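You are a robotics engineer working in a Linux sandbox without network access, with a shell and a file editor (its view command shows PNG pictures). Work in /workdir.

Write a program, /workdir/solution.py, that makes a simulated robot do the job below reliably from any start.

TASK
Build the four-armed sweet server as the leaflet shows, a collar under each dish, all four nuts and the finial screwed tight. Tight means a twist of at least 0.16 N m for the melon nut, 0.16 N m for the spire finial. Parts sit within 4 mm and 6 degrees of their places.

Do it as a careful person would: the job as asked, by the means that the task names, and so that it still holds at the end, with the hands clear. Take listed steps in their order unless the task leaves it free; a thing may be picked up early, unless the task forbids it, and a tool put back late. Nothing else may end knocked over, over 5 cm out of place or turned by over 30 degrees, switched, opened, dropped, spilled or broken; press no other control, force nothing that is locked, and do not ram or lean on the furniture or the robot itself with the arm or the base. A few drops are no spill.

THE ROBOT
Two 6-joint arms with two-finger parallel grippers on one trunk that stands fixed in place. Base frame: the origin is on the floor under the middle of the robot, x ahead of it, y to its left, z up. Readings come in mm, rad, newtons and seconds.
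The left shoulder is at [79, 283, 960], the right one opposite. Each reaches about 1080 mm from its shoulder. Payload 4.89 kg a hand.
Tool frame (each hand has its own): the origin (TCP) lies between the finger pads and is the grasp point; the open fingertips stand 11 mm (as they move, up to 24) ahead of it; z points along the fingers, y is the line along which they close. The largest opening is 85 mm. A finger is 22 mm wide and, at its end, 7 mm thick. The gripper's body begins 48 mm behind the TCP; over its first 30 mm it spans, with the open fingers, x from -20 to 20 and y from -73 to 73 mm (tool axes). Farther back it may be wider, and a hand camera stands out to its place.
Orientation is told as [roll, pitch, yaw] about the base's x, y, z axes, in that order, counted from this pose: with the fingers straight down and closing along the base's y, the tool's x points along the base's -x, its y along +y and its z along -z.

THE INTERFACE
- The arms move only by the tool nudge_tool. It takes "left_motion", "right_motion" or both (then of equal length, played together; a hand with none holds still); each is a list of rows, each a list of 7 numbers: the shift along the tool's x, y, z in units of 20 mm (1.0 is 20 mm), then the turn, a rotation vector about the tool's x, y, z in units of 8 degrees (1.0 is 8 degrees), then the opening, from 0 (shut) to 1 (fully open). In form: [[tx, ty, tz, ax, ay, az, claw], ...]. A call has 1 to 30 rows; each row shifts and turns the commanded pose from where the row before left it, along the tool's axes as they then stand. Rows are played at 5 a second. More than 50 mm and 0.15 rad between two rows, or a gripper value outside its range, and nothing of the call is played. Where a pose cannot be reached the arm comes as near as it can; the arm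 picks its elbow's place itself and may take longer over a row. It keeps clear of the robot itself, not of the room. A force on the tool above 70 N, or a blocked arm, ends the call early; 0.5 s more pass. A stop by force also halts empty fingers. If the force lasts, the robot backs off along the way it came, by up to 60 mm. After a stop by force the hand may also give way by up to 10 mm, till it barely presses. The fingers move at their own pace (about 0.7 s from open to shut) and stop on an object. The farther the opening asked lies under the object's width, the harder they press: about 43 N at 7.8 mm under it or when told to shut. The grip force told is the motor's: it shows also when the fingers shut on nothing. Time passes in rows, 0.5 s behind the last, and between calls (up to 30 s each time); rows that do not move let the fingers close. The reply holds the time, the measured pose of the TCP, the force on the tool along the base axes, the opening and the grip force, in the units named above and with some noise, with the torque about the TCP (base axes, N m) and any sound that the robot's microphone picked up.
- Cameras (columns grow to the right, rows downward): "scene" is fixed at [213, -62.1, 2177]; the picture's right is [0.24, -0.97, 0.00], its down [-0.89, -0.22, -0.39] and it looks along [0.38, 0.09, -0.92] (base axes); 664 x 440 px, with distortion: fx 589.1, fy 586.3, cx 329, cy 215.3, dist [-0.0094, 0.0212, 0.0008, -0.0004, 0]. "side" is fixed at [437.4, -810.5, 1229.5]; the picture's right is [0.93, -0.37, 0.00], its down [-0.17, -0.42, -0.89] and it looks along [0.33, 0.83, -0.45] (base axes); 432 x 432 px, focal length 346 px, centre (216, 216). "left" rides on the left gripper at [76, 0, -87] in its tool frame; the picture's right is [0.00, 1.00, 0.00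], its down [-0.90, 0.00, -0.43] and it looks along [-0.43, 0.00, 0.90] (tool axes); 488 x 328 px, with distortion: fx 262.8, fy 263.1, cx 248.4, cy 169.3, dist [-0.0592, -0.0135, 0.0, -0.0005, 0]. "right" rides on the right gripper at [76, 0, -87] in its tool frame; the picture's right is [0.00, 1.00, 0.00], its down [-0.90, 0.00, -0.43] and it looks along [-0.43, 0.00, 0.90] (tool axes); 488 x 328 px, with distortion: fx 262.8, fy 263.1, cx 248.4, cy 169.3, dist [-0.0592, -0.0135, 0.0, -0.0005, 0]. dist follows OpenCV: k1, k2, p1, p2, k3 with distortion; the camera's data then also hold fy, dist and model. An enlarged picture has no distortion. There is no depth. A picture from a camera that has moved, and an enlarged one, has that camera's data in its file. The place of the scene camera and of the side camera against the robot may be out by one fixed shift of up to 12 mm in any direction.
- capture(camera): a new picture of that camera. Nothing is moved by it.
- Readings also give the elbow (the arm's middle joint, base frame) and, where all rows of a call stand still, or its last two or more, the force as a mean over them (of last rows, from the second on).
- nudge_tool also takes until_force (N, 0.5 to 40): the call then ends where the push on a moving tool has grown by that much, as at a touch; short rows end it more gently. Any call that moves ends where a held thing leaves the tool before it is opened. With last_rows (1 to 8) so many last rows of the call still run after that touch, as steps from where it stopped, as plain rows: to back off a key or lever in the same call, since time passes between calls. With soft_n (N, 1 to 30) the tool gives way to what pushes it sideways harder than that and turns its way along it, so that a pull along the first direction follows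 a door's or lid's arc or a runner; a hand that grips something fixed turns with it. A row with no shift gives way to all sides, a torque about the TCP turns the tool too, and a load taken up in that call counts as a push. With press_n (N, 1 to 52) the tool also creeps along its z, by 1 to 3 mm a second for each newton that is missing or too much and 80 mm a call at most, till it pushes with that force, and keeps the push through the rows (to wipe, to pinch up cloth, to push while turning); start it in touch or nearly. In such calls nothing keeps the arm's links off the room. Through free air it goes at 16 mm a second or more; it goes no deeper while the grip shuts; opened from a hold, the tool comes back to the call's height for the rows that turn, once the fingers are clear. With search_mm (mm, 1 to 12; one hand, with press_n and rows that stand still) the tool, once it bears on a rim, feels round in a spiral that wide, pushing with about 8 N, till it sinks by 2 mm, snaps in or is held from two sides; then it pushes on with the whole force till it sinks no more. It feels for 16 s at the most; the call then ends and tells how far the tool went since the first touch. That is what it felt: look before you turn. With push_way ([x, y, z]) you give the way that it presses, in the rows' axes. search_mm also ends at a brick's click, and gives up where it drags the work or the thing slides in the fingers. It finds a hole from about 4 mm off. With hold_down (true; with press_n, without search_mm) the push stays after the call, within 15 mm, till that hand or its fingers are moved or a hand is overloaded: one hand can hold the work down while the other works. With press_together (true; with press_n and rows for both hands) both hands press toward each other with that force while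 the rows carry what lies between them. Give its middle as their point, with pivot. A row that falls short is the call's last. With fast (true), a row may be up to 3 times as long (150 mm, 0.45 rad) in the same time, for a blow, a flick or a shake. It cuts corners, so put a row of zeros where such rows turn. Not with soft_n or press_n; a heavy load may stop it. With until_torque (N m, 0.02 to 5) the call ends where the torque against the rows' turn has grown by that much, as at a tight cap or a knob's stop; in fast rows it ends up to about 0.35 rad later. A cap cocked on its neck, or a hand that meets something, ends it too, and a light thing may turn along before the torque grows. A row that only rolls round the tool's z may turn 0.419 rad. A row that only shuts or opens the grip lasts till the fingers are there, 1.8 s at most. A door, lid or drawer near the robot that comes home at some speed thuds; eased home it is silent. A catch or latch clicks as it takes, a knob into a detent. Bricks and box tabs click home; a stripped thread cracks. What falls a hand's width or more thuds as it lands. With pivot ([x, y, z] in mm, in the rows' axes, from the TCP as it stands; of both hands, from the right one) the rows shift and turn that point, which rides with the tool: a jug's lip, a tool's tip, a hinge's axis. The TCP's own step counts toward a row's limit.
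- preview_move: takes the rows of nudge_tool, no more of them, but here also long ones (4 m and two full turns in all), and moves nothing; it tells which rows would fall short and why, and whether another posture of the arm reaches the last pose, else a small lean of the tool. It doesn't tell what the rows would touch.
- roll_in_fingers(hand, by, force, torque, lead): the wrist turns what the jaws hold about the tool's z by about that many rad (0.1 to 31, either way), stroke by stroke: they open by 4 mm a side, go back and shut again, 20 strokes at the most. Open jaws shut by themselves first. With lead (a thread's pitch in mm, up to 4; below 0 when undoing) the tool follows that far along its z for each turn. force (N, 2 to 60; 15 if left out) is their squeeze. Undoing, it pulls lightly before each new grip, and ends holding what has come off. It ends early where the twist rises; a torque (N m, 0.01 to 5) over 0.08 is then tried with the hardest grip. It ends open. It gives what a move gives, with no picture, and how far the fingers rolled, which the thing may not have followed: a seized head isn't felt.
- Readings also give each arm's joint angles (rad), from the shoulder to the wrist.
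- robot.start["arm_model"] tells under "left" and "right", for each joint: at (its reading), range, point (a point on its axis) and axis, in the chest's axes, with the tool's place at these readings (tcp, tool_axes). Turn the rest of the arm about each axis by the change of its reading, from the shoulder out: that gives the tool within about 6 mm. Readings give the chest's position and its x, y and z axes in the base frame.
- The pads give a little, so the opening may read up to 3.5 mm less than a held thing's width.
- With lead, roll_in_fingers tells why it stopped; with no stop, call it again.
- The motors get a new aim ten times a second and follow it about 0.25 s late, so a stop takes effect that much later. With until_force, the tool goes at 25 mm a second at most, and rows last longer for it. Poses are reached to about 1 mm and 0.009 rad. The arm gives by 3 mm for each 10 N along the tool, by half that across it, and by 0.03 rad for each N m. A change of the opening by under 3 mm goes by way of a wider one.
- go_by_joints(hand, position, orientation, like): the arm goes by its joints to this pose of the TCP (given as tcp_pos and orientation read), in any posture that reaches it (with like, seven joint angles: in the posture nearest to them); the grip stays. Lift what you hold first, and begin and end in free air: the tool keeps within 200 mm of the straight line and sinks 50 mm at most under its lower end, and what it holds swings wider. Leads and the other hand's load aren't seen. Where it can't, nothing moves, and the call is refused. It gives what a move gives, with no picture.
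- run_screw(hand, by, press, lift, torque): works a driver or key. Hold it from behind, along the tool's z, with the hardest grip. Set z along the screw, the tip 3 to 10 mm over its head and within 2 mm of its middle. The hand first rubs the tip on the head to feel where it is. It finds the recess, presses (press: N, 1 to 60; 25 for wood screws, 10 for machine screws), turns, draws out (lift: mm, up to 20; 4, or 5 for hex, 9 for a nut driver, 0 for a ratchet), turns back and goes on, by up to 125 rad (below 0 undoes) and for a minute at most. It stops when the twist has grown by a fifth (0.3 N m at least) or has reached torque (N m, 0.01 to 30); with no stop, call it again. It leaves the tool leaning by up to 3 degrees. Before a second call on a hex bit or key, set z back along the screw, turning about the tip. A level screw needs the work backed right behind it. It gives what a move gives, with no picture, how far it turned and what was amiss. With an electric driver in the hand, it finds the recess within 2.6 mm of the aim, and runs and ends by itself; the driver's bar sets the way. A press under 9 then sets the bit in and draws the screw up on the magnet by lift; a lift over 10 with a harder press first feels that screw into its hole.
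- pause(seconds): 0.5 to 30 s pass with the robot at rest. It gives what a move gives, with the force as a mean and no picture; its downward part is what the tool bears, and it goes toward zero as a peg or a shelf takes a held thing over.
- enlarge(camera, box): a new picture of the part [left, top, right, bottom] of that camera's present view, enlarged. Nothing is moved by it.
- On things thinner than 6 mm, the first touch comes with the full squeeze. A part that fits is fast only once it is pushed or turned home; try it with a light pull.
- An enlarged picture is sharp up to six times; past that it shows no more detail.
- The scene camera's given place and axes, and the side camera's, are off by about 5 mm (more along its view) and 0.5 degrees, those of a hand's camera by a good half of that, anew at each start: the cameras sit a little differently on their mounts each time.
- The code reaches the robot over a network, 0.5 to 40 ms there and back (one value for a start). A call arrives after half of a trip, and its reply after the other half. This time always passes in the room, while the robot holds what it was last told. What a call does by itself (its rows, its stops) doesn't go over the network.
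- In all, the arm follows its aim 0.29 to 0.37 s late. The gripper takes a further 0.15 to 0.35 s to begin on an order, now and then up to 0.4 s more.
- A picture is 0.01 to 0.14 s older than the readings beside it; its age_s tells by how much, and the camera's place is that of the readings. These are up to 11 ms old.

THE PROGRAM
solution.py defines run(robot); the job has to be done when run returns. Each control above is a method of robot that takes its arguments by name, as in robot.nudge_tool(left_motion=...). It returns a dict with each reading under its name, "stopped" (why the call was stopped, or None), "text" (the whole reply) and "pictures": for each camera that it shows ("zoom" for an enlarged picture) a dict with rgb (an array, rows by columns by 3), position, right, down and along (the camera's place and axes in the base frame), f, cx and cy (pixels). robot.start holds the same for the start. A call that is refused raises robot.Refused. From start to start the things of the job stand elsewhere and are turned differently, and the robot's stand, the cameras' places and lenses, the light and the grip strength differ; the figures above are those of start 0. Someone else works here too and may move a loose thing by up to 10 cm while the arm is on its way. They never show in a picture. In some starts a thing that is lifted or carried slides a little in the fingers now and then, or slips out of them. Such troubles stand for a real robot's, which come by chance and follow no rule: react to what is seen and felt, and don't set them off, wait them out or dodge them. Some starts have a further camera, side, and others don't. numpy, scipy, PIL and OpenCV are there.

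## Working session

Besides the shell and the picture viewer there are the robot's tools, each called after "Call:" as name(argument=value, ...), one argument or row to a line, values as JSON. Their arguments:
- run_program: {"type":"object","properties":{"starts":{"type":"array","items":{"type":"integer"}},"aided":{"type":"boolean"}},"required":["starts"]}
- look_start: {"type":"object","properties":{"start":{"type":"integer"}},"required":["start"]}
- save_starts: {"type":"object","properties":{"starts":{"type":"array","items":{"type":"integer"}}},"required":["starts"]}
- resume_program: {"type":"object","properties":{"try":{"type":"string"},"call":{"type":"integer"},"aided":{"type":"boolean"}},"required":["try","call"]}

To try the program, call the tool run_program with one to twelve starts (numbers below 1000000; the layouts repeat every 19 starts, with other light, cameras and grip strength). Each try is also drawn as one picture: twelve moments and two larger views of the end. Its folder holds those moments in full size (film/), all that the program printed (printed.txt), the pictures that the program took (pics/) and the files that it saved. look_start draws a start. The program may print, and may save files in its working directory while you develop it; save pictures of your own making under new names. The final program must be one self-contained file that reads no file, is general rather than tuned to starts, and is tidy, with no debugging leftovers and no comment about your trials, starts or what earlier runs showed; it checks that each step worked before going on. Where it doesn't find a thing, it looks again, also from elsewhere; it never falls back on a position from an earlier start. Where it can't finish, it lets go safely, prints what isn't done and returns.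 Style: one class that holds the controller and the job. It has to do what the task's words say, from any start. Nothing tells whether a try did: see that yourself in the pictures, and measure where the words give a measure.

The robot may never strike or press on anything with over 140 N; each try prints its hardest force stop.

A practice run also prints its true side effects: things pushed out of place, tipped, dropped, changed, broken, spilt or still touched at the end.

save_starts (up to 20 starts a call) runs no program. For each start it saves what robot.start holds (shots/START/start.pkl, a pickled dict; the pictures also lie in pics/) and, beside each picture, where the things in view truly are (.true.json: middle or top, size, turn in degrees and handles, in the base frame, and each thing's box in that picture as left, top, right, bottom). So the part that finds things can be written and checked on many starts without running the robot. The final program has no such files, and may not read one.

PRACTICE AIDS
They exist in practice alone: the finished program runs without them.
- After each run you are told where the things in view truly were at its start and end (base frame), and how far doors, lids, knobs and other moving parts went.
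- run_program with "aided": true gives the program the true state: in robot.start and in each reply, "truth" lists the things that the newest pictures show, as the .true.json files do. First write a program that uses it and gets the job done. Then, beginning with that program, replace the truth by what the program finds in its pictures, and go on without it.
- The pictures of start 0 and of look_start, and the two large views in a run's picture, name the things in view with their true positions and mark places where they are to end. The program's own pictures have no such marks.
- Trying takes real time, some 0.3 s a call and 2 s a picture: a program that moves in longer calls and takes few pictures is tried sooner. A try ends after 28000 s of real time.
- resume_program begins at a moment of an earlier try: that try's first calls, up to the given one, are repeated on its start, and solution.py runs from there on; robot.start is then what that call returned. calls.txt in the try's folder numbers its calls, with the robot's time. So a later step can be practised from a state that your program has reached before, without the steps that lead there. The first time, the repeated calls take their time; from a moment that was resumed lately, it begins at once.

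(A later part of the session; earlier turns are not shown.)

```bash
cd /workdir && (seq 0 18 | OMP_NUM_THREADS=1 xargs -P2 -n1 python t_dry.py > /tmp/dry.txt 2>&1 &) ; sed -n 420,720p src/e_builder.py
```

```text
            chosen.append(min(options, key=lambda option: option.cost + sum(
                15 * max(0.45 - norm(option.ray - other.ray), 0) for other in chosen)))
        return [option.pose for option in reversed(chosen)]

    def measure_post(self, hand, post, pose, count=2):
        """Measures the topmost part on a post, or the base at an empty socket, from near a pose."""
        part = self.stacks.get(post, self.stacks[ROD])[-1]
        body = SHAPES[part.kind]
        if post not in self.stacks:
            about = carried(SOCKETS[post], Z * PEG_LENGTH)
            points = np.r_[ring(34, HUB_TOP, count=8), ring(6, 0, count=12) + about]
            spread = (3, 3, 0.7, 0.003, 0.003, 0.05)
        else:
            about = carried(inv(part.pose), self.tips[post])
            seat = SEATS[part.kind]
            if part.kind not in ("base", "arm"):
                body = changed(body, pieces=body.pieces + pin(seat[2], about[2]))
            points = np.r_[np.linspace(seat + (about - seat) / 4, about, 8), ring(12, 0, count=8) + seat]
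            spread = (3, 3, 1, 0.02, 0.02, 0.02 if part.kind == "arm" else 0)
        points, views = carried(part.pose, points), []
        for stand in self.lookouts(hand, pose, points, [part], count):
            self.travel(hand, stand)
            framed = points_of(part) if body.hollow else points
            views.append(self.snap(hand, framed, 10, [part] + self.stacks.get(post, []), points.mean(0)))
        pose, share = fit(views[::-1], body, part.pose, spread, 7, about=about, reaches=(2.5, 1.6, 1.0, 0.6, 0.5))
        if share < GOOD_FIT:
            raise RuntimeError(f"the {part.kind} on the server isn't where it was")
        if post in self.stacks:
            self.tips[post] = carried(pose, about)
        part.pose = pose
        return views

    # ------------------------------------------------ planning

    def doubt(self, pose):
        """A cost for a hand pose like those of late attempts that came to nothing."""
        return 2 * sum(apart(pose, other) < 20 and norm(pose[:3, :3] - other[:3, :3]) < 0.6 for other in self.tried)

    def plan(self, part, goals, also=(), start=None, hands=SIDES):
        """The easiest way to take a part to one of the goals, or None. Without goals, just to lift it.

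        A goal has poses for the part, the height from which it is lowered, the lean it allows and,
        if it is on the server, its post. start is where the part is supposed to be by then.
        """
        points, start, best = self.obstacles([part], also), part.pose if start is None else start, None

        def easiest(hand, poses, rise, gap):
            costs = [awkwardness(hand, [pose, shifted(pose, Z * rise), pose @ frame(Z * HOVER)], gap, points,
                                 self.table) + abs(posture(hand, pose).roll) / 8 + self.doubt(pose) for pose in poses]
            return min(zip(costs, range(len(costs))), default=(np.inf, None))

        for grip, hand in product(grips(part.kind, start, self.table), hands):
            suited, gap = [goal for goal in goals if grip.firm or goal.post is None], grip.width + OPENING
            if (best and best.cost < grip.cost + 1) or (goals and not suited):
                continue
            cost, index = easiest(hand, grip.poses, LIFT, gap)
            if cost == np.inf:
                continue
            hold = inv(start) @ grip.poses[index]
            for goal in suited or [None]:
                more, targets = 0, goal and goal.poses
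                if goal:
                    if part.kind != "arm" and not plumb(targets[0]):  # a round part is laid with the pinch level
                        targets = [pose @ spun(half - heading(hold[:3, 1])) for pose in targets for half in (0, np.pi)]
                    targets = [pose for pose in targets if tilt_of(pose @ hold) < goal.lean]
                    more, index = easiest(hand, [pose @ hold for pose in targets], goal.rise, gap)
                if grip.cost + cost + more < (best.cost if best else np.inf):
                    best = Record(cost=grip.cost + cost + more, part=part, hand=hand, width=grip.width, hold=hold,
                                  goal=goal, target=goal and targets[index])
        return best

    def goal_on(self, kind, post):
        if post not in self.stacks:
            return Record(poses=[self.stacks[ROD][0].pose @ SOCKETS[post]], rise=PEG_LENGTH + 12, lean=50 * DEG,
                          post=post)
        below = self.stacks[post][-1]
        seat = frame(np.r_[self.tips[post][:2], carried(below.pose, SEATS[below.kind])[2]])
        return Record(poses=[seat @ turn for turn in ROUND], rise=self.tips[post][2] - seat[2, 3] + 12,
                      lean=(3 if kind in THREADED else 50) * DEG, post=post)

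    def reach_over(self, places):
        """For each hand, whether it can stand upright over each place."""
        poses = np.array([frame(place) for place in places])
        return np.array([posture(hand, poses).slack > 22 for hand in SIDES])

    def screw_reach(self, site):
        """The places of the screws of a server at a site, and which hand can stand over which."""
        screws = np.array([part.pose[:3, 3] for part in design(site, len(STEPS)) if part.kind in THREADED])
        return screws, self.reach_over(screws + Z * 60)

    def plan_slide(self, base, site, but):
        """The easiest hold for sliding the base to a site, or None. Best the fingers close along the way."""
        points, way, plans = self.obstacles([base, *but]), unit((site - base.pose)[:3, 3] + 1e-9), []
        for hand, hold in product(SIDES, HUB_HOLDS):
            poses = [pose @ hold for pose in track(base.pose, site)]
            askew = 1 - min(abs(pose[:3, 1] @ way) for pose in poses)
            if askew < 0.6:
                poses += [end @ frame(Z * HOVER) for end in (poses[0], poses[-1])]
                cost = awkwardness(hand, poses, FULL_GAP, points, self.table) / len(poses) + 3 * askew
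                plans += [Record(cost=cost, hand=hand, hold=hold)] * bool(cost < np.inf)
        return min(plans, key=lambda plan: plan.cost, default=None)

    def choose_site(self, base):
        """Where to build: the hands must stand upright over every screw, with few parts in the way."""
        others = [part for part in self.loose if part is not base]
        middles = np.array([middle_of(part)[:2] for part in others])
        radii = np.array([norm(points_of(part)[:, :2] - middle, axis=1).max() for part, middle in zip(others, middles)])
        late = np.array([part.kind not in ("arm", "column", "collar") for part in others])
        fixed, options = cKDTree(self.obstacles(self.loose)[:, :2]), []
        grid = product(np.arange(self.front + 85, 880, 20), np.arange(-320, 320, 20), np.arange(-30, 31, 15) * DEG)
        for site in [base.pose] + [frame((x, y, self.table), base.pose[:3, :3]) @ spun(yaw) for x, y, yaw in grid]:
            screws, reach = self.screw_reach(site)
            way = np.linspace(base.pose[:2, 3], site[:2, 3], 12)
            if reach.any(0).all() and fixed.query(way[3:])[0].min() > 78 and fixed.query(screws[:, :2])[0].min() > 20:
                gaps = norm(middles[:, None] - screws[:, :2], axis=2) - radii[:, None]
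                in_the_way = (gaps[:, ROD] < 90) | (gaps[:, STUDS].min(1) < np.where(late, 65, 25))
                in_the_way |= norm(middles[:, None] - way, axis=2).min(1) - radii < 80
                cost = in_the_way.sum() + 0.6 * (~reach).sum() + apart(site, base.pose) / 200
                options.append((cost + norm(turn_of(site @ inv(base.pose))) + 2 * (site is not base.pose), site))
        for _, site in sorted(options, key=lambda option: option[0]):
            if site is base.pose or self.plan_slide(base, site, others):
                return site
        raise RuntimeError("no room to build within reach")

    def server_to_be(self, steps):
        """The server after so many steps, and the base all along its way if it has yet to be slid."""
        ways = [track(part.pose, self.site) for part in self.loose if part.kind == "base"]
        return design(self.site, steps) + [Record(kind="base", pose=pose) for way in ways for pose in way]

    def free_spots(self, part, rest, hands=SIDES, count=20):
        """So many goals on the table for a part that rests that way, clear of all things and of the
        server to be. The best come first: those that one of these hands reaches."""
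        ys = self.obstacles()[:, 1]
        spots = block(np.arange(self.front + 30, 930, 12), np.arange(ys.min() + 30, ys.max() - 30, 12), [self.table])
        reach = self.reach_over(spots + Z * 110)
        spots, reach = spots[reach.any(0)], reach[:, reach.any(0)]
        foot = carried(rest, SHAPES[part.kind].skin)
        foot = foot[np.unique(np.round(foot[:, :2] / 8), axis=0, return_index=True)[1]]
        things = distance_from(self.obstacles([part]))
        server = distance_from(np.vstack([points_of(p) for p in self.server_to_be(len(STEPS))]))
        gaps = np.array([np.minimum.reduce([things(feet), server(feet) - 25, feet[..., 0] - self.front]).min(1)
                         for feet in (spots[:, None] + carried(turn, foot) for turn in ROUND)]).T
        costs = norm(spots - middle_of(part), axis=1) / 200 + 3 * np.exp(-gaps.mean(1) / 15) + ~reach.all(0) / 2
        costs += 5 * ~reach[[hand in hands for hand in SIDES]].any(0)
        costs[gaps.max(1) < 14] = np.inf
        goals = []
        while costs.min() < np.inf and len(goals) < count:
            best = costs.argmin()
            poses = [frame(spots[best]) @ turn @ rest for turn, gap in zip(ROUND, gaps[best]) if gap >= 14]
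            goals.append(Record(poses=poses, rise=LIFT, lean=58 * DEG, post=None))
            costs[norm(spots - spots[best], axis=1) < 50] = np.inf
        return goals

    def detour(self, part, spots, onward):
        """A plan that sets a part down at a spot from which it can go on to an onward goal, or None."""
        for spot in spots:
            if not self.plan(part, [spot]):
                continue
            if part.kind != "arm" and upright(spot.poses[0]):
                poses = spot.poses * bool(not onward or self.plan(part, onward, start=spot.poses[0]))
            else:
                poses = [pose for pose in spot.poses[::2] if not onward or self.plan(part, onward, start=pose)]
            plan = poses and self.plan(part, [changed(spot, poses=poses)])
            if plan:
                return plan
        return None

    # ------------------------------------------------ handling

    def go_gently(self, hand, pose, limit=8):
        stopped = self.slide(hand, [pose], until_force=limit)
        if stopped:
            raise RuntimeError(f"the {hand} hand met something: {stopped}")

    def check_grip(self):
        if not -3.6 < self.gap(self.held.hand) - self.held.width < 3:
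            raise RuntimeError(f"the {self.held.part.kind} isn't between the fingers")

    def grip(self, hand, part, width):
        """Shuts the fingers on a part. held.grip is its pose in the hand; held.way_out is the height to
        which the hand has to rise before it can carry the part off, or None if it mustn't."""
        self.set_fingers(hand, 0)
        grip = inv(self.pose(hand)) @ part.pose
        self.held = Record(hand=hand, part=part, width=width, grip=grip, first=grip, way_out=None)
        self.check_grip()

    def take(self, plan):
        """Looks at a part, grips it as planned and lifts it. False if the look calls for a new plan."""
        hand, part, kind, gap = plan.hand, plan.part, plan.part.kind, plan.width + OPENING
        self.make_way_for(hand)
        self.claws[hand] = gap / FULL_GAP
        self.tried.append(part.pose @ plan.hold)
        hover = part.pose @ plan.hold @ frame(Z * HOVER)
        blind, before = self.sight(hand, hover, points_of(part), [part]) < 0.75, part.pose
        if blind:
            self.look_at(part, [hand])
        else:
            self.travel(hand, hover)
            self.locate(hand, part)
        grasp = part.pose @ plan.hold
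        hover = grasp @ frame(Z * HOVER)
        if (part.kind != kind or norm(turn_of(part.pose @ inv(before))) > 10 * DEG
                or awkwardness(hand, track(hover, grasp), gap, self.obstacles([part]), self.table) == np.inf):
            return False
        if blind or apart(hover, self.pose(hand)) > 3:
            self.travel(hand, hover)
        self.go_gently(hand, grasp @ frame(Z * 6))
        self.go(hand, grasp)
        self.grip(hand, part, plan.width)
        self.held.way_out = grasp[2, 3] + LIFT
        self.go_gently(hand, shifted(grasp, Z * LIFT), 35)
        self.measure_grip()
        return True

    def aligned(self, target):
        """The hand pose that puts the held part at a pose. A round part keeps its turn in the hand."""
        if self.held.part.kind != "arm":
            held = self.pose(self.held.hand) @ self.held.grip
            target = frame(target[:3, 3], turned(held, swing(held[:3, 2], target[:3, 2]))[:3, :3])
        return target @ inv(self.held.grip)

    def settle(self, hand, pose):
        """Moves till the held part's origin is truly where this hand pose puts it."""
        aim = pose
        for _ in range(4):
            self.go(hand, aim)
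            miss = (pose - self.pose(hand))[:3] @ self.held.grip[:, 3]
            if norm(miss[:2]) < 0.3:
                break
            aim = shifted(aim, 0.7 * miss)
        return aim

    def touch_down(self, hand, depth, force=3.0):
        """Lowers the held part till it bears on something. Gives its pose then."""
        self.slide(hand, [shifted(self.pose(hand), -Z * depth)], stride=1.0, until_force=force)
        return self.pose(hand) @ self.held.grip

    def let_go(self):
        hand, part = self.held.hand, self.held.part
        part.pose = self.pose(hand) @ self.held.grip
        self.set_fingers(hand, self.held.width + OPENING * (2 if part.kind == "base" else 1))
        self.held = None
        self.slide(hand, [self.pose(hand) @ frame(Z * HOVER)])

    def set_down(self, target, height):
        """Stands the held part on the table, feeling for that from a height."""
        hand, part = self.held.hand, self.held.part
        pose = self.aligned(target)
        self.go_gently(hand, shifted(pose, Z * (height + 3)))
        self.go(hand, shifted(pose, Z * height))
        self.touch_down(hand, height + 5)
        self.let_go()
        part.pose[2, 3] = target[2, 3]

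    def shift(self, plan):
        """Takes a part to another place on the table."""
        if self.take(plan):
            self.travel(plan.hand, shifted(plan.target @ plan.hold, Z * LIFT))
            self.measure_grip()
            self.set_down(plan.target, 2)
            self.locate(plan.hand, plan.part)

    def put_away(self):
        """Stands the held part at any free spot."""
        hand, part, hold = self.held.hand, self.held.part, inv(self.held.grip)
        points = self.obstacles()
        for rest in rests(part.kind):
            for target in (pose for spot in self.free_spots(part, rest, [hand], 200) for pose in spot.poses):
                poses = [target @ hold, shifted(target @ hold, Z * LIFT), target @ hold @ frame(Z * HOVER)]
                if awkwardness(hand, poses, self.held.width + OPENING, points, self.table) < 12:
                    self.travel(hand, poses[1])
                    return self.set_down(target, 15)
        raise RuntimeError(f"no spot to put the {part.kind} down")

    def back_off(self):
        """After a setback: puts down what is still held and takes the hands out of the way."""
        if self.held:
            hand, way_out = self.held.hand, self.held.way_out
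            if way_out is None or self.gap(hand) < 1.5:
                self.held.part.lost = True
                self.let_go()
            else:
                self.slide(hand, [shifted(self.pose(hand), Z * max(way_out - self.pose(hand)[2, 3], 0))], stride=8.0)
                self.put_away()
        for hand in sorted(SIDES, key=lambda hand: SIDES[hand] * self.pose(hand)[1, 3]):
            self.park(hand)

    def set_aside(self, part, goals=()):
        """Stands a part at a free spot from which it can go on to a goal. A lying part that can't be
        stood up where it is, is first laid where it can. False if there is no way."""
        if not self.plan(part, []):
            return False
        stance, *others = rests(part.kind)
        if part.kind == "collar" and not upright(part.pose):
            # It is too flat to be stood up in the fingers, so it is tipped till it settles the right way.
            stance, goals = resting(part.kind, X * DEG * (95 if tilt_of(part.pose) > 125 * DEG else 50)), []
        hands = [hand for hand in SIDES
                 if any(self.plan(part, [goal], start=goal.poses[0], hands=[hand]) for goal in goals)]
        spots = self.free_spots(part, stance, hands or SIDES)
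        plan = self.detour(part, spots, goals)
        if not plan and not plumb(part.pose):
```

```bash
cd /workdir && sed -n 720,1012p src/e_builder.py
```

```text
        if not plan and not plumb(part.pose):
            plan = goals and self.detour(part, spots, [])
            for rest in (rest for rest in others if not plumb(rest)):
                plan = plan or self.detour(part, self.free_spots(part, rest), spots[:2])
        if plan:
            self.shift(plan)
        return bool(plan)

    def make_room(self, part):
        """Sets aside a loose thing that hems a part in. False if there is none."""
        near = cKDTree(points_of(part))
        gaps = [(near.query(points_of(other))[0].min(), other) for other in self.loose
                if other is not part and other.kind != "base" and not within(other, middle_of(part))]
        return any(self.set_aside(other) for gap, other in sorted(gaps, key=lambda pair: pair[0]) if gap < 40)

    def give_way(self, hand, pose):
        """The pose, moved along any clear sideways push on the hand."""
        push = self.force(hand) * (1, 1, 0)
        return shifted(pose, 0.25 * push) if norm(push) > 2 else pose

    def thread_on(self, hand, pose, depth):
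        """Feels the held part onto its pin or into its socket, which is that deep. True if it went."""
        for offset in NUDGES:
            aim, sunk = self.settle(hand, shifted(pose, offset + Z * (depth + 2))), 3
            free = self.force(hand)[2]
            for _ in range(6):
                self.go(hand, shifted(aim, -Z * sunk))
                last, aim = aim, self.give_way(hand, aim)
                if self.force(hand)[2] - free < 3:
                    sunk += 2
                elif aim is last:
                    break
                if sunk > 7:
                    return True
        self.go(hand, shifted(pose, Z * (depth + 12)))
        return False

    def push_home(self, plan, pose):
        """Lowers the held part along its post. True if it comes to bear at its seat or, as an arm's peg may
        bind, if that is half in."""
        hand, is_arm = plan.hand, plan.part.kind == "arm"
        left = (self.pose(hand) - pose)[2, 3]
        if left > 8:
            self.slide(hand, [shifted(self.pose(hand), -Z * (left - 5))], stride=3.0, until_force=6)
        for force in (4, 7, 10, 12):
            self.touch_down(hand, max((self.pose(hand) - pose)[2, 3], 0) + 4, force)
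            if is_arm:
                self.measure_grip()
            height = (self.pose(hand) @ self.held.grip - plan.target)[2, 3]
            print('home', force, round(height, 1), self.force(hand))
            if height < (PEG_LENGTH / 2 if is_arm else 2):
                return height > -6
            self.go(hand, self.give_way(hand, self.pose(hand)))
        return False

    def press_in(self, plan):
        """Presses an arm that was let go in its socket right down, by its shoulder."""
        hand, points = plan.hand, self.obstacles([plan.part])
        options = [Record(pose=pose, cost=awkwardness(hand, [pose, shifted(pose, Z * 20)], 0, points, self.table)
                          + norm(turn_of(pose @ inv(self.pose(hand))))) for pose in plan.target @ np.array(PRESSES)]
        best = min(options, key=lambda option: option.cost)
        if best.cost < np.inf:
            self.set_fingers(hand, 0)
            self.travel(hand, shifted(best.pose, Z * 20))
            self.slide(hand, [shifted(best.pose, -Z * 4)], stride=2.0, until_force=15)
            print('pressed', round((self.pose(hand) - best.pose)[2, 3], 1), round(tilt_of(best.pose) / DEG), self.force(hand))
            self.slide(hand, [shifted(best.pose, Z * 20), shifted(best.pose, Z * 20) @ frame(Z * 40)])
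            self.set_fingers(hand, FULL_GAP / 2)

    def line_up(self, plan):
        """Measures the post and the held part. Gives the hand's pose for the part's seat, and how
        far above that the part first meets the post."""
        hand, post = plan.hand, plan.goal.post
        self.measure_post(hand, post, shifted(plan.target @ plan.hold, Z * (plan.goal.rise + 12)))
        self.measure_grip()
        plan.goal = self.goal_on(plan.part.kind, post)
        plan.target = min(plan.goal.poses, key=lambda pose: norm(turn_of(pose @ inv(plan.target))))
        self.travel(hand, shifted(self.aligned(plan.target), Z * plan.goal.rise))
        self.held.way_out = self.pose(hand)[2, 3]
        return self.aligned(plan.target), plan.goal.rise - 12

    def insert(self, plan):
        """Puts the held part on its post, down to its seat."""
        hand, part = plan.hand, plan.part
        for _ in range(2):
            pose, depth = self.line_up(plan)
            if self.thread_on(hand, pose, depth):
                if self.push_home(plan, pose):
                    return self.let_go()
                self.slide(hand, [shifted(self.pose(hand), Z * (self.held.way_out - self.pose(hand)[2, 3]))], stride=5.0)
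        raise RuntimeError(f"the {part.kind} won't go onto its post")

    def upright_at(self, hand, place):
        return frame(place, Z * heading(self.pose(hand)[:3, 0]))

    def start_thread(self, plan):
        """Presses the held nut over its stud and turns it till the thread has drawn it down a little.
        Gives the hand's place for the nut's seat."""
        hand, depth = plan.hand, self.line_up(plan)[1]
        if tilt_of(self.held.grip) > 5 * DEG or norm(self.held.grip[:2, 3]) > 2.5:
            raise RuntimeError(f"the {plan.part.kind} sits askew in the fingers")
        self.wind(hand, STROKE)
        seat = self.upright_at(hand, plan.target[:3, 3]) @ frame(-self.held.grip[:3, 3])
        for offset in NUDGES:
            aim = self.settle(hand, shifted(seat, offset + Z * (depth + 2)))
            for height in THREAD + np.array([1.3, -0.7, -1.5]):
                self.go(hand, shifted(aim, Z * (height - depth - 2)))
                aim = self.give_way(hand, aim)
            print('sunk', round((self.pose(hand) - seat)[2, 3], 2), self.force(hand), round(depth, 1), self.held.grip[:3, 3])
            if (self.pose(hand) - seat)[2, 3] < THREAD + 1.8:
                cocked = self.wind(hand, -STROKE, until_torque=0.08)
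                print('drawn', round((self.pose(hand) - seat)[2, 3], 2), cocked)
                if not cocked and (self.pose(hand) - seat)[2, 3] < THREAD + 0.8:
                    return np.r_[plan.target[:2, 3], seat[2, 3]]
                self.wind(hand, STROKE)
            self.go(hand, shifted(seat, Z * (depth + 6)))
        raise RuntimeError(f"the {plan.part.kind} won't go onto its stud")

    def regrip(self, hand, place, gap):
        """Opens, winds the wrist back and takes a nut anew."""
        self.set_fingers(hand, self.held.width + OPENING)
        self.wind(hand, STROKE)
        self.go(hand, self.upright_at(hand, place))
        self.set_fingers(hand, gap)
        self.check_grip()

    def tighten(self, hand, seat):
        """Turns on with the hardest grip till the twist has been felt three times. It never turns back
        while it grips, as a stop by torque would: that loosens the nut."""
        for _ in range(3):
            self.regrip(hand, seat, 0)
            felt = 0
            for angle in np.arange(STROKE - 0.25, -STROKE, -0.25):
                self.wind(hand, angle, 0.1, rest=3)
                print('twist', round(angle, 2), self.readings[hand + "_wrist_torque"], self.readings[hand + "_gripper_force"])
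                felt += self.readings[hand + "_wrist_torque"][2] > TWIST
                if felt == 3:
                    return
        raise RuntimeError(f"the {self.held.part.kind} doesn't get tight")

    def screw_on(self, plan):
        """Runs the held nut or finial down with a light grip, and tightens it."""
        hand, seat, advance = plan.hand, self.start_thread(plan), PITCH * STROKE / np.pi
        self.held.way_out = None
        for height in np.arange(THREAD - advance, -2, -advance):
            self.regrip(hand, seat + Z * max(height, 0), plan.width - 3.3)
            if self.wind(hand, -STROKE, until_torque=0.08):
                break
        print('left', height, SIDES[hand] * posture(hand, self.pose(hand)).roll)
        self.tighten(hand, seat)
        self.let_go()

    def check_seat(self, plan):
        """Looks whether the part that was just let go sits where it belongs; in doubt, from elsewhere too.
        One that is seen to sit amiss stays a loose part, to be taken off again."""
        hand, part, body = plan.hand, plan.part, SHAPES[plan.part.kind]
        points, stack = carried(plan.target, body.skin), [part] + self.stacks.get(plan.goal.post, [])
        seen = None
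        for look in range(3):
            if look:
                self.travel(hand, self.lookouts(hand, self.pose(hand), points, stack, look)[0])
            pose, share = fit([self.snap(hand, points, 10, stack)], body, plan.target, (1, 1, 3, 0.03, 0.03, 0.02), 5,
                              about=body.skin.mean(0), reaches=(2.5, 1.6, 1.0, 0.6, 0.5))
            print('seat', part.kind, round(share, 2), (pose - plan.target)[:3, 3], round(tilt_of(pose) / DEG, 1))
            if share > GOOD_FIT:
                part.pose = seen = pose
                if norm((pose - plan.target)[:3, 3]) < 3.5 and tilt_of(pose) < 6 * DEG:
                    return
        if part.kind in THREADED and seen is None:  # what was felt to get tight can't have gone elsewhere
            return
        part.lost = seen is None or part.kind in THREADED
        raise RuntimeError(f"the {part.kind} doesn't sit where it belongs")

    def record(self, plan):
        part, post = plan.part, plan.goal.post
        self.loose = [other for other in self.loose if other is not part]
        part.pose = plan.target
        if post not in self.stacks:
            self.tips[post] = carried(part.pose, np.array([ARM_SPAN, 0, STUD_TOP]))
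        self.stacks.setdefault(post, []).append(part)
        self.tried, self.misses = [], []

    # ------------------------------------------------ the job

    def loose_parts(self, kind):
        parts = [part for part in self.loose if part.kind == kind]
        if not parts:
            self.misses = []
            raise RuntimeError(f"no {kind} is in sight")
        return parts

    def in_the_way(self, part, server):
        near = cKDTree(np.vstack([points_of(p) for p in server])).query(points_of(part))[0].min()
        if near < 15 or any(within(dish, middle_of(part)) for dish in self.things([part])):
            return True
        return near < 330 and self.plan(part, [], server) is None

    def clear_way(self, steps):
        """Sets aside one part that lies in a dish, or that the server would hit or shut in after so many
        steps. False if there is none."""
        server = self.server_to_be(steps)
        return any(self.set_aside(part) for part in self.loose if part.kind != "base" and self.in_the_way(part, server))

    def slide_base(self, base):
        plan = self.plan_slide(base, self.site, [])
        if plan is None:
            self.set_aside(max((part for part in self.loose if part is not base),
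                               key=lambda part: points_of(part)[:, 2].max() - apart(part.pose, self.site) / 20))
            return
        hand, self.claws[plan.hand] = plan.hand, 1.0
        self.make_way_for(hand)
        self.travel(hand, base.pose @ plan.hold @ frame(Z * HOVER))
        self.locate(hand, base)
        self.go_gently(hand, base.pose @ plan.hold)
        self.grip(hand, base, HUB_WIDTH)
        stopped = self.slide(hand, [shifted(self.site @ plan.hold, Z * 1.5)], stride=5.0, until_force=35)
        self.let_go()
        base.pose = frame(np.r_[base.pose[:2, 3], self.table], Z * heading(base.pose[:3, 0]))
        self.locate(hand, base)
        if stopped:
            raise RuntimeError(f"the base didn't slide: {stopped}")

    def stand_base(self):
        """One action toward having the base where the hands can work on the server."""
        base = self.loose_parts("base")[0]
        if not base.sure:
            self.look_at(base)
            self.site = self.choose_site(base)
        if apart(base.pose, self.site) < 25 and self.screw_reach(base.pose)[1].any(0).all():
            self.loose = [part for part in self.loose if part is not base]
            self.site, self.stacks[ROD], self.tips[ROD] = base.pose, [base], carried(base.pose, Z * ROD_TOP)
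        elif not self.clear_way(0):
            self.slide_base(base)

    def mount(self, kind, posts):
        goals = [self.goal_on(kind, post) for post in posts]
        parts = sorted(self.loose_parts(kind),
                       key=lambda part: apart(part.pose, self.site) + 1000 * self.misses_at(middle_of(part)))
        if self.misses_at(middle_of(parts[0])) > 1 and self.make_room(parts[0]):
            self.misses = []
            return
        plan = next(filter(None, (self.plan(part, goals) for part in parts)), None)
        if plan is None:
            if not any(self.set_aside(part, goals) for part in parts) and not any(map(self.make_room, parts)):
                raise RuntimeError(f"no {kind} can be brought to the server")
        elif self.take(plan):
            (self.screw_on if kind in THREADED else self.insert)(plan)
            if kind == "arm":
                self.press_in(plan)
            self.check_seat(plan)
            self.record(plan)

    def missing(self):
        """The steps that aren't done: their numbers, their parts and the posts that lack them."""
        steps = [(step, kind, [post for post in posts if kind not in [part.kind for part in self.stacks.get(post, [])]])
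                 for step, (kind, posts) in enumerate(STEPS, 1)]
        return [step for step in steps if step[2]]

    def act(self):
        """Does the next thing that the job needs."""
        step, kind, posts = self.missing()[0]
        if self.calibrated != set(SIDES):
            self.calibrate(min(set(SIDES) - self.calibrated))
        elif not self.stacks:
            self.stand_base()
        elif self.cleared == step or not self.clear_way(step):
            self.cleared = step
            self.mount(kind, posts)

    def run(self):
        patience, most, upset = PATIENCE, 0, True
        while self.missing() and patience > 0:
            try:
                if upset:
                    self.back_off()
                    self.survey()
                self.act()
                upset = False
            except (RuntimeError, self.robot.Refused) as trouble:
                print(f"Setback: {trouble}")
                upset = True
            patience = PATIENCE if self.mounted() > most else patience - (3 if upset else 1)
            most = max(most, self.mounted())
        try:
            self.back_off()
        except (RuntimeError, self.robot.Refused) as trouble:
            print(f"The hands aren't clear: {trouble}")
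        left = [f"{len(posts)} x {kind}" for _, kind, posts in self.missing()]
        print("Not done, still to be mounted: " + ", ".join(left) if left else "The sweet server is built.")


def run(robot):
    Builder(robot).run()
```

```bash
cd /workdir && cat build.py dev.py && cat src/a_geometry.py
```

```text
import glob
open('/workdir/server.py','w').write(''.join(open(f).read() for f in sorted(glob.glob('/workdir/src/*.py'))))
"""development wrapper: logs, overlays, checkpoints"""
import sys,os,pickle,time,traceback
sys.path.insert(0,'/workdir')
import server
from server import *
from dbg import overlay,sheet
from PIL import Image
np.set_printoptions(precision=2,suppress=True,linewidth=200)
LOG=open('log.txt','a',buffering=1)
def log(*a): print(*a,file=LOG)
server.print=lambda *a:(a[0][0].isupper() and print(f'#{G.tap.n}',*[str(x)[:170] for x in a]),log('!!',*a))
class Tap:
    def __init__(s,robot,n=0): s.r=robot;s.n=n;s.start=robot.start;s.Refused=robot.Refused;s.verbose=False;s.t=0
    def __getattr__(s,name):
        f=getattr(s.r,name)
        def g(**k):
            s.n+=1;r=f(**k);s.t=r.get('t',s.t)
            h=k.get('hand') or ('left' if 'left_motion' in k else 'right')
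            if name not in('enlarge','capture'):
                who=[];fr=sys._getframe(1)
                while fr and len(who)<3:
                    if fr.f_code.co_name not in('call','slide','go','w','<lambda>'): who.append(fr.f_code.co_name)
                    fr=fr.f_back
                extra=[l for l in r['text'].split('\n') if l.strip() and 'joints allow' not in l and not l.startswith(('left_','right_','chest','t:')) and not (r['stopped'] and r['stopped'] in l)]
                line=f'  #{s.n} {name[:4]} {h[0]} t{r["t"]:.0f} w{time.time()-G.t0:.0f} {np.array(r[h+"_tcp_pos"])} F{np.array(r[h+"_ft_force"])} g{r[h+"_finger_gap"]} {"<".join(who[:2])} '+(r['stopped'] or '').replace('the force on the tool changed by as much as was asked','TOUCH').split(';')[0][:150]+(' '+str(extra)[:400] if extra else '')
                log(line)
                if s.verbose: print(line)
            return r
        return g
G=Record(tap=None,k=0,quiet=False)
_fit=server.fit
def fit_logged(views,body,pose,spread,*a,**k):
    out=_fit(views,body,pose,spread,*a,**k)
    if hasattr(views[0],'hand') and not(sys._getframe(2).f_code.co_name=='measure_grip' and 'first' in sys._getframe(2).f_locals):
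        who=sys._getframe(1).f_code.co_name;who=sys._getframe(2).f_code.co_name if who.startswith(('<','attempt')) else who
        name=next((n for n,b in SHAPES.items() if b.pieces[0] is body.pieces[0]),'pin')
        ab=np.array(k.get('about',a[2] if len(a)>2 else (0,0,0)),float);G.k+=1
        d=carried(out[0],ab)-carried(pose,ab)
        log(f'  fit{G.k} #{G.tap.n} {who} {name} {out[1]:.2f} d',d,'w',np.degrees(turn_of(out[0]@inv(pose))).round(1))
        for j,v in enumerate(views):
            w=changed(v,rgb=(v.rgb*np.where(v.hidden[...,None]>0,np.array([.7,.7,1]),1)).astype(np.uint8))
            Image.fromarray(overlay(w,[(body,out[0])],f'{G.k} {who} {name} {out[1]:.2f}')).save(f'fit{G.k:03d}{"abc"[j]}.jpg',quality=88)
        pickle.dump(([changed(v,tones=None,rgb=cv2.imencode('.png',v.rgb)[1],hidden=cv2.imencode('.png',v.hidden)[1]) for v in views],name,changed(body,tree=None) if name=='pin' or body is not SHAPES[name] else None,pose,spread,a,k,out),open(f'fit{G.k:03d}.pkl','wb'))
    return out
server.fit=fit_logged
def save(b,tag,quiet=False):
    d={k:v for k,v in vars(b).items() if k not in('robot',)}
    d['readings']={k:v for k,v in d['readings'].items() if k!='pictures'}
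    d['lenses']={k:changed(v,tones=None,rgb=np.zeros(v.rgb.shape,bool)[...,:0],hidden=None) for k,v in d['lenses'].items()}
    pickle.dump(d,open(f'state_{b.robot.n}.pkl','wb'));l=f'== {tag} call {b.robot.n} t {b.robot.t:.0f} wall {time.time()-G.t0:.0f}';log(l);quiet or print(l)
def begin(robot,state=None,cls=None):
    G.t0=time.time();cls=cls or Builder
    if state is None:
        G.tap=Tap(robot);return cls(G.tap)
    G.tap=Tap(robot,int(state.split('_')[-1][:-4]));b=cls.__new__(cls)
    vars(b).update(pickle.load(open('/workdir/runs/'+state,'rb')));b.robot=G.tap
    vars(b).setdefault('calibrated',set(SIDES))
    return b
_record=Builder.record
def record_logged(s,plan):
    _record(s,plan);log(f'** {plan.part.kind} on {plan.goal.post} {plan.hand} #{s.robot.n} wall {time.time()-G.t0:.0f}')
Builder.record=record_logged
_survey=Builder.survey
def survey_logged(s):
    before=[id(p) for p in s.loose];keep=list(s.loose);_views=s.scene_views;V=[]
    def views(): V.extend(_views());return V
    pickle.dump({k:v for k,v in vars(s).items() if k not in('robot','readings','lenses')},open(f'pre_{s.robot.n}.pkl','wb'));n=s.robot.n
    s.scene_views=views
    try: _survey(s)
    finally: del s.scene_views
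    top=overhead(V,s.table);pickle.dump([changed(v,tones=None,rgb=cv2.imencode('.png',v.rgb)[1],hidden=None) for v in V],open(f'scene_{n}.pkl','wb'))
    new=[p for p in s.loose if id(p) not in before]
    Image.fromarray(overlay(top,[(SHAPES[p.kind],shifted(p.pose,-s.scene_error(p.pose[:3,3]))) for p in new])).save(f'survey_{n}.jpg',quality=90)
    if keep: log('  survey',n,[(p.kind,p.pose[:2,3].round().tolist(),round(tilt_of(p.pose)/DEG),round(p.score,2)) for p in new])
Builder.survey=survey_logged
_act=Builder.act
def act_logged(s):
    save(s,'act',quiet=True)
    try: _act(s)
    except RuntimeError: log(''.join(traceback.format_exc().split('\n')[i].strip().split(', in ')[-1]+'>' for i in range(3,len(traceback.format_exc().split('\n'))-2) if 'File' in traceback.format_exc().split('\n')[i]));raise
Builder.act=act_logged
"""Builds the four-armed sweet server.

Lengths are in mm and angles in rad. A pose is a 4 x 4 matrix. A part's frame has its origin
under the middle of its foot (for a scroll arm: of its peg), with z up.
"""
from collections import Counter
from itertools import groupby, product, takewhile
from types import SimpleNamespace as Record

import cv2
import numpy as np
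from numpy.linalg import inv, norm
from scipy.optimize import least_squares
from scipy.spatial import cKDTree
from scipy.spatial.distance import cdist
from scipy.spatial.transform import Rotation

X, Y, Z = np.eye(3)
DEG = np.pi / 180


# ---------------------------------------------------------------- poses

def unit(v):
    return v / norm(v, axis=-1, keepdims=True)


def frame(at=(0, 0, 0), turn=None):
    """A pose from a place and a rotation, the latter as a matrix or a rotation vector."""
    pose = np.eye(4)
    pose[:3, 3] = at
    if turn is not None:
        pose[:3, :3] = turn if np.ndim(turn) == 2 else cv2.Rodrigues(np.array(turn, float))[0]
    return pose


def carried(pose, points):
    return points @ pose[:3, :3].T + pose[:3, 3]


def shifted(pose, by):
    return frame(by) @ pose


def turn_of(matrix):
    return Rotation.from_matrix(matrix[:3, :3]).as_rotvec()


def tilt_of(pose):
    return np.arccos(np.clip(pose[2, 2], -1, 1))


def heading(v):
    return np.arctan2(v[1], v[0])


def level(angle):
    return np.array([np.cos(angle), np.sin(angle), 0.0])


def apart(a, b):
    """The level distance between two poses."""
    return norm(a[:2, 3] - b[:2, 3])


def spun(angle):
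    return frame(turn=Z * angle)


def turned(pose, turn):
    """The pose turned about its own origin by a rotation vector in base axes."""
    return frame(pose[:3, 3], frame(turn=turn)[:3, :3] @ pose[:3, :3])


def swing(a, b):
    """The smallest rotation that takes one direction to another."""
    across = np.cross(a, b)
    return unit(across + 1e-12) * np.arctan2(norm(across), a @ b)


def between(a, b, share):
    return shifted(turned(a, share * turn_of(b @ inv(a))), share * (b - a)[:3, 3])


def track(a, b):
    """Poses from one to another, 40 mm apart at the most."""
    return [between(a, b, share) for share in np.linspace(0, 1, int(norm((a - b)[:3, 3]) / 40) + 2)]


def distance_from(points, cell=2):
    """A function that tells how far places are from the nearest of the points, seen from above."""
    size = np.array([1400, 2400]) // cell

    def cells(places):
        return tuple(np.moveaxis(np.clip((places[..., :2] + (0, 1200)) / cell, 0, size - 1).astype(int), -1, 0))

    free = np.ones(size, np.uint8)
    free[cells(points)] = 0
    field = cell * cv2.distanceTransform(free, cv2.DIST_L2, 5)
    return lambda places: field[cells(places)]


# ---------------------------------------------------------------- the parts

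def ring(radius, z, x=0.0, count=60):
    a = np.arange(count) * 2 * np.pi / count
    return np.c_[x + radius * np.cos(a), radius * np.sin(a), np.full(count, z)]


def lathe(profile, x=0.0):
    """Convex pieces of a turned body, from its (radius, height) profile."""
    return [np.r_[ring(*low, x), ring(*high, x)] for low, high in zip(profile, profile[1:])]


def block(xs, ys, zs):
    return np.array(list(product(xs, ys, zs)), float)


def tube(path, radius):
    ball = np.vstack([ring(radius * np.cos(a), radius * np.sin(a), count=20)
                      for a in np.linspace(-1.5, 1.5, 11)])
    knots = [np.array([x, 0, z]) for x, z in path]
    return [np.r_[ball + a, ball + b] for a, b in zip(knots, knots[1:])]


def oblong(xs, ys, z):
    return block(xs, ys, [z])[[0, 2, 3, 1]]


def skin(pieces, pitch=4.0):
    """Points over convex pieces, for checks of room."""
    points = []
    for piece in pieces:
        if len(piece) == 8:
            points.append(block(*(np.linspace(low, high, int((high - low) / pitch) + 2)
                                  for low, high in zip(piece[0], piece[-1]))))
        else:
            low, high = np.split(piece, 2)
            points.append(np.vstack(np.linspace(low, high, int(norm(high - low, axis=1).max() / pitch) + 2)))
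    points = np.vstack(points)
    return points[np.unique(np.round(points / pitch), axis=0, return_index=True)[1]]


def shape(pieces, creases=(), floor=(), sole=()):
    """Convex pieces give a body's outline. Creases are closed edges seen from above, those of the sole
    are seen from below. A hollow body has a floor."""
    points = skin([*pieces, *floor])
    return Record(pieces=pieces, creases=creases, sole=sole, hollow=bool(floor), skin=points, tree=cKDTree(points))


def pin(foot, tip, x=0.0):
    return lathe([(2.9, foot), (2.9, tip - 1.6), (2.1, tip)], x)


def dish(radius, floor):
    return shape(lathe([(floor, 0), (radius - 1.2, 17.5), (radius, 18.2), (radius, 19.5)]),
                 [ring(radius, 19.5), ring(radius - 2.2, 19.5), ring(BORE, DISH_FLOOR)],
                 lathe([(BORE, DISH_FLOOR), (floor, DISH_FLOOR)]))


BORE = 3.55
DISH_FLOOR = 2.5
COLLAR_HEIGHT = 9.6
COLUMN_HEIGHT = 74.7
HUB_TOP, BOSS_TOP, ROD_TOP = 65.4, 74.3, 170.4
SOCKET_RADIUS = 21.7
PEG_LENGTH, ARM_SPAN, CUP_TOP, STUD_TOP = 20.5, 92.95, 28.0, 49.0
RACK_TOP = 22.5
SOCKETS = [spun(k * np.pi / 2) @ frame((SOCKET_RADIUS, 0, HUB_TOP - PEG_LENGTH)) for k in range(4)]

SHAPES = {
    "base": shape(
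        lathe([(67.2, 0), (67.2, 5.3), (58, 6), (57, 10), (17, 25), (12, 33), (12, 37), (30, 38.5),
               (33.9, 42), (33.9, HUB_TOP - 1), (33.2, HUB_TOP), (11.9, HUB_TOP), (11.9, BOSS_TOP)])
        + pin(BOSS_TOP, ROD_TOP),
        [ring(33.2, HUB_TOP), ring(11.7, BOSS_TOP)]
        + [carried(s, oblong((-6.45, 5.15), (-5.8, 5.8), PEG_LENGTH)) for s in SOCKETS]),
    "arm": shape(
        [block((-4.4, 4.4), (-4.4, 4.4), (0.5, PEG_LENGTH)),
         block((-6.5, 14.4), (-6.1, 6.1), (PEG_LENGTH, 28.5))]
        + tube([(14, 26), (24, 31), (29, 31.6), (34, 30), (38, 26.7), (55, 6.6), (59, 3.3),
                (64, 2.4), (87, 2.4), (91.5, 4.4), (ARM_SPAN, 9), (ARM_SPAN, 17)], 4.63)
        + lathe([(5, 17), (11.46, 24.5), (11.46, CUP_TOP)], ARM_SPAN) + pin(CUP_TOP, STUD_TOP, ARM_SPAN),
        [ring(11.46, CUP_TOP, ARM_SPAN)]),
    "column": shape(
        lathe([(26, 0), (26, 2.3), (12, 5), (8.7, 13), (14.05, 25.6), (13.3, 36.9), (7.15, 61.3),
               (11.5, 69.9), (11.5, COLUMN_HEIGHT)]),
        [ring(11.5, COLUMN_HEIGHT), ring(3.4, COLUMN_HEIGHT)]),
    "collar": shape(
        lathe([(10.8, 0), (12.2, 1.8), (12.75, 7.1), (14.09, 9.07), (14.09, COLLAR_HEIGHT)]),
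        [ring(14.09, COLLAR_HEIGHT), ring(BORE, COLLAR_HEIGHT)], sole=[ring(4.2, 0), ring(12.2, 1.8)]),
    "small dish": dish(45.0, 32.0),
    "large dish": dish(60.0, 48.0),
    "nut": shape(lathe([(9, 0), (9, 2.5), (7, 4), (12.25, 10.4), (12.25, 19.4), (11, 21.4), (3.8, 26.7)])),
    "finial": shape(lathe([(10.65, 0), (10.65, 2.3), (7.2, 5.5), (12.7, 12.1), (12.7, 21.5), (5.5, 28.8),
                           (6.2, 33.5), (0.8, 47.4)])),
    "rack": shape([block((-16, 16), (-105, 105), (0, RACK_TOP)), block((-11.5, 11.5), (-126.5, 126.5), (0, 3))],
                  [oblong((-5.4, 5.4), (y - 5.4, y + 5.4), RACK_TOP) for y in (-82, -27.4, 27.4, 82)]
                  + [oblong((-16, 16), (-105, 105), RACK_TOP)]),
}
COUNTS = {"base": 1, "large dish": 1, "small dish": 4, "rack": 1, "column": 1, "arm": 4, "collar": 5,
          "finial": 1, "nut": 4}
WALLS = {"small dish": 38.0, "large dish": 53.0}  # how far out the middle of a dish's wall is
THREADED = ("nut", "finial")
SMALL = ("collar", *THREADED)
# How parts stand and, after that, how they lie: rotation vectors in degrees.
TILTS = {"arm": [(0, -1, 0), (84.7, -4.3, 0), (-84.7, -4.3, 0)], "column": [(0, 0, 0), (101.4, 0, 0)],
         "collar": [(0, 0, 0), (76, 0, 0), (180, 0, 0)], "nut": [(0, 0, 0), (90, 0, 0)],
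         "finial": [(0, 0, 0), (90, 0, 0)]}


def resting(kind, turn):
    """A part turned that way, with its middle over the origin and its lowest point at z = 0."""
    points = carried(frame(turn=turn), np.vstack(SHAPES[kind].pieces))
    low, high = points.min(0), points.max(0)
    return frame((-(low + high)[0] / 2, -(low + high)[1] / 2, -low[2]), turn)


def rests(kind):
    """The ways in which a part may rest on the table, the first of them upright."""
    return [resting(kind, np.radians(tilt)) for tilt in TILTS.get(kind, [(0, 0, 0)])]


def all_round(rest):
    """A resting pose in all its turns about the vertical; just one if its own axis is vertical."""
    return [spun(k * 10 * DEG) @ rest for k in range(1 if np.allclose(rest[:2, 2], 0) else 36)]


def leaning(kind, pose):
    """Poses in which a part may lean on something or lie on it. A small part may have tumbled any way."""
    tilts, lifts = ((15, 30, 45, 60, 105, 125, 145, 165), [0]) if kind in SMALL else ((0, 9, 18, 28), (0, 10, 20))
    start = np.eye(4) if kind in SMALL else pose
    return [shifted(resting(kind, turned(start, level(way * DEG) * tilt * DEG)[:3, :3]), Z * lift)
            for tilt, lift in product(tilts, lifts) for way in range(0, 360 if tilt else 1, 20)]


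def upright(pose):
    return pose[2, 2] > 0.9


def plumb(pose):
    return abs(pose[2, 2]) > 0.99


def lowest(kind, pose):
    return carried(pose, np.vstack(SHAPES[kind].pieces))[:, 2].min()


def points_of(thing):
    return carried(thing.pose, SHAPES[thing.kind].skin)


def middle_of(thing):
    points = points_of(thing)
    return (points.min(0) + points.max(0)) / 2


def within(dish, place):
    """Whether a place is over a dish's floor, inside its wall."""
    return dish.kind in WALLS and norm(place[:2] - dish.pose[:2, 3]) < WALLS[dish.kind] and place[2] > dish.pose[2, 3]


def around(points, others, margin):
    """Those of the points, which are sorted by y, that are in a box round the others."""
    low, high = others.min(0) - margin, others.max(0) + margin
    points = points[slice(*np.searchsorted(points[:, 1], (low[1], high[1])))]
    return points[(points[:, 2] > low[2]) & (points[:, 0] > low[0]) & (points[:, 0] < high[0])]


# What the next part on a pin rests on, in the frame of the part below it.
SEATS = {"base": Z * BOSS_TOP, "arm": np.array([ARM_SPAN, 0, CUP_TOP]), "column": Z * COLUMN_HEIGHT,
         "collar": Z * COLLAR_HEIGHT, "small dish": Z * DISH_FLOOR, "large dish": Z * DISH_FLOOR}
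# The leaflet's steps after the base: which part goes on which posts. Posts 0 to 3 are the sockets
# with their arms' studs, post 4 is the rod.
ROD, STUDS = 4, [0, 1, 2, 3]
STEPS = [("arm", STUDS), ("column", [ROD]), ("collar", STUDS), ("small dish", STUDS), ("nut", STUDS),
         ("collar", [ROD]), ("large dish", [ROD]), ("finial", [ROD])]


def design(base, steps):
    """The server on a base at this pose after so many steps, as parts with their posts."""
    parts, tops = [Record(kind="base", pose=base, post=ROD)], {}
    tops[ROD] = parts[0]
    for kind, posts in STEPS[:steps]:
        for post in posts:
            pose = tops[post].pose @ frame(SEATS[tops[post].kind]) if post in tops else base @ SOCKETS[post]
            tops[post] = Record(kind=kind, pose=pose, post=post)
            parts.append(tops[post])
    return parts
```

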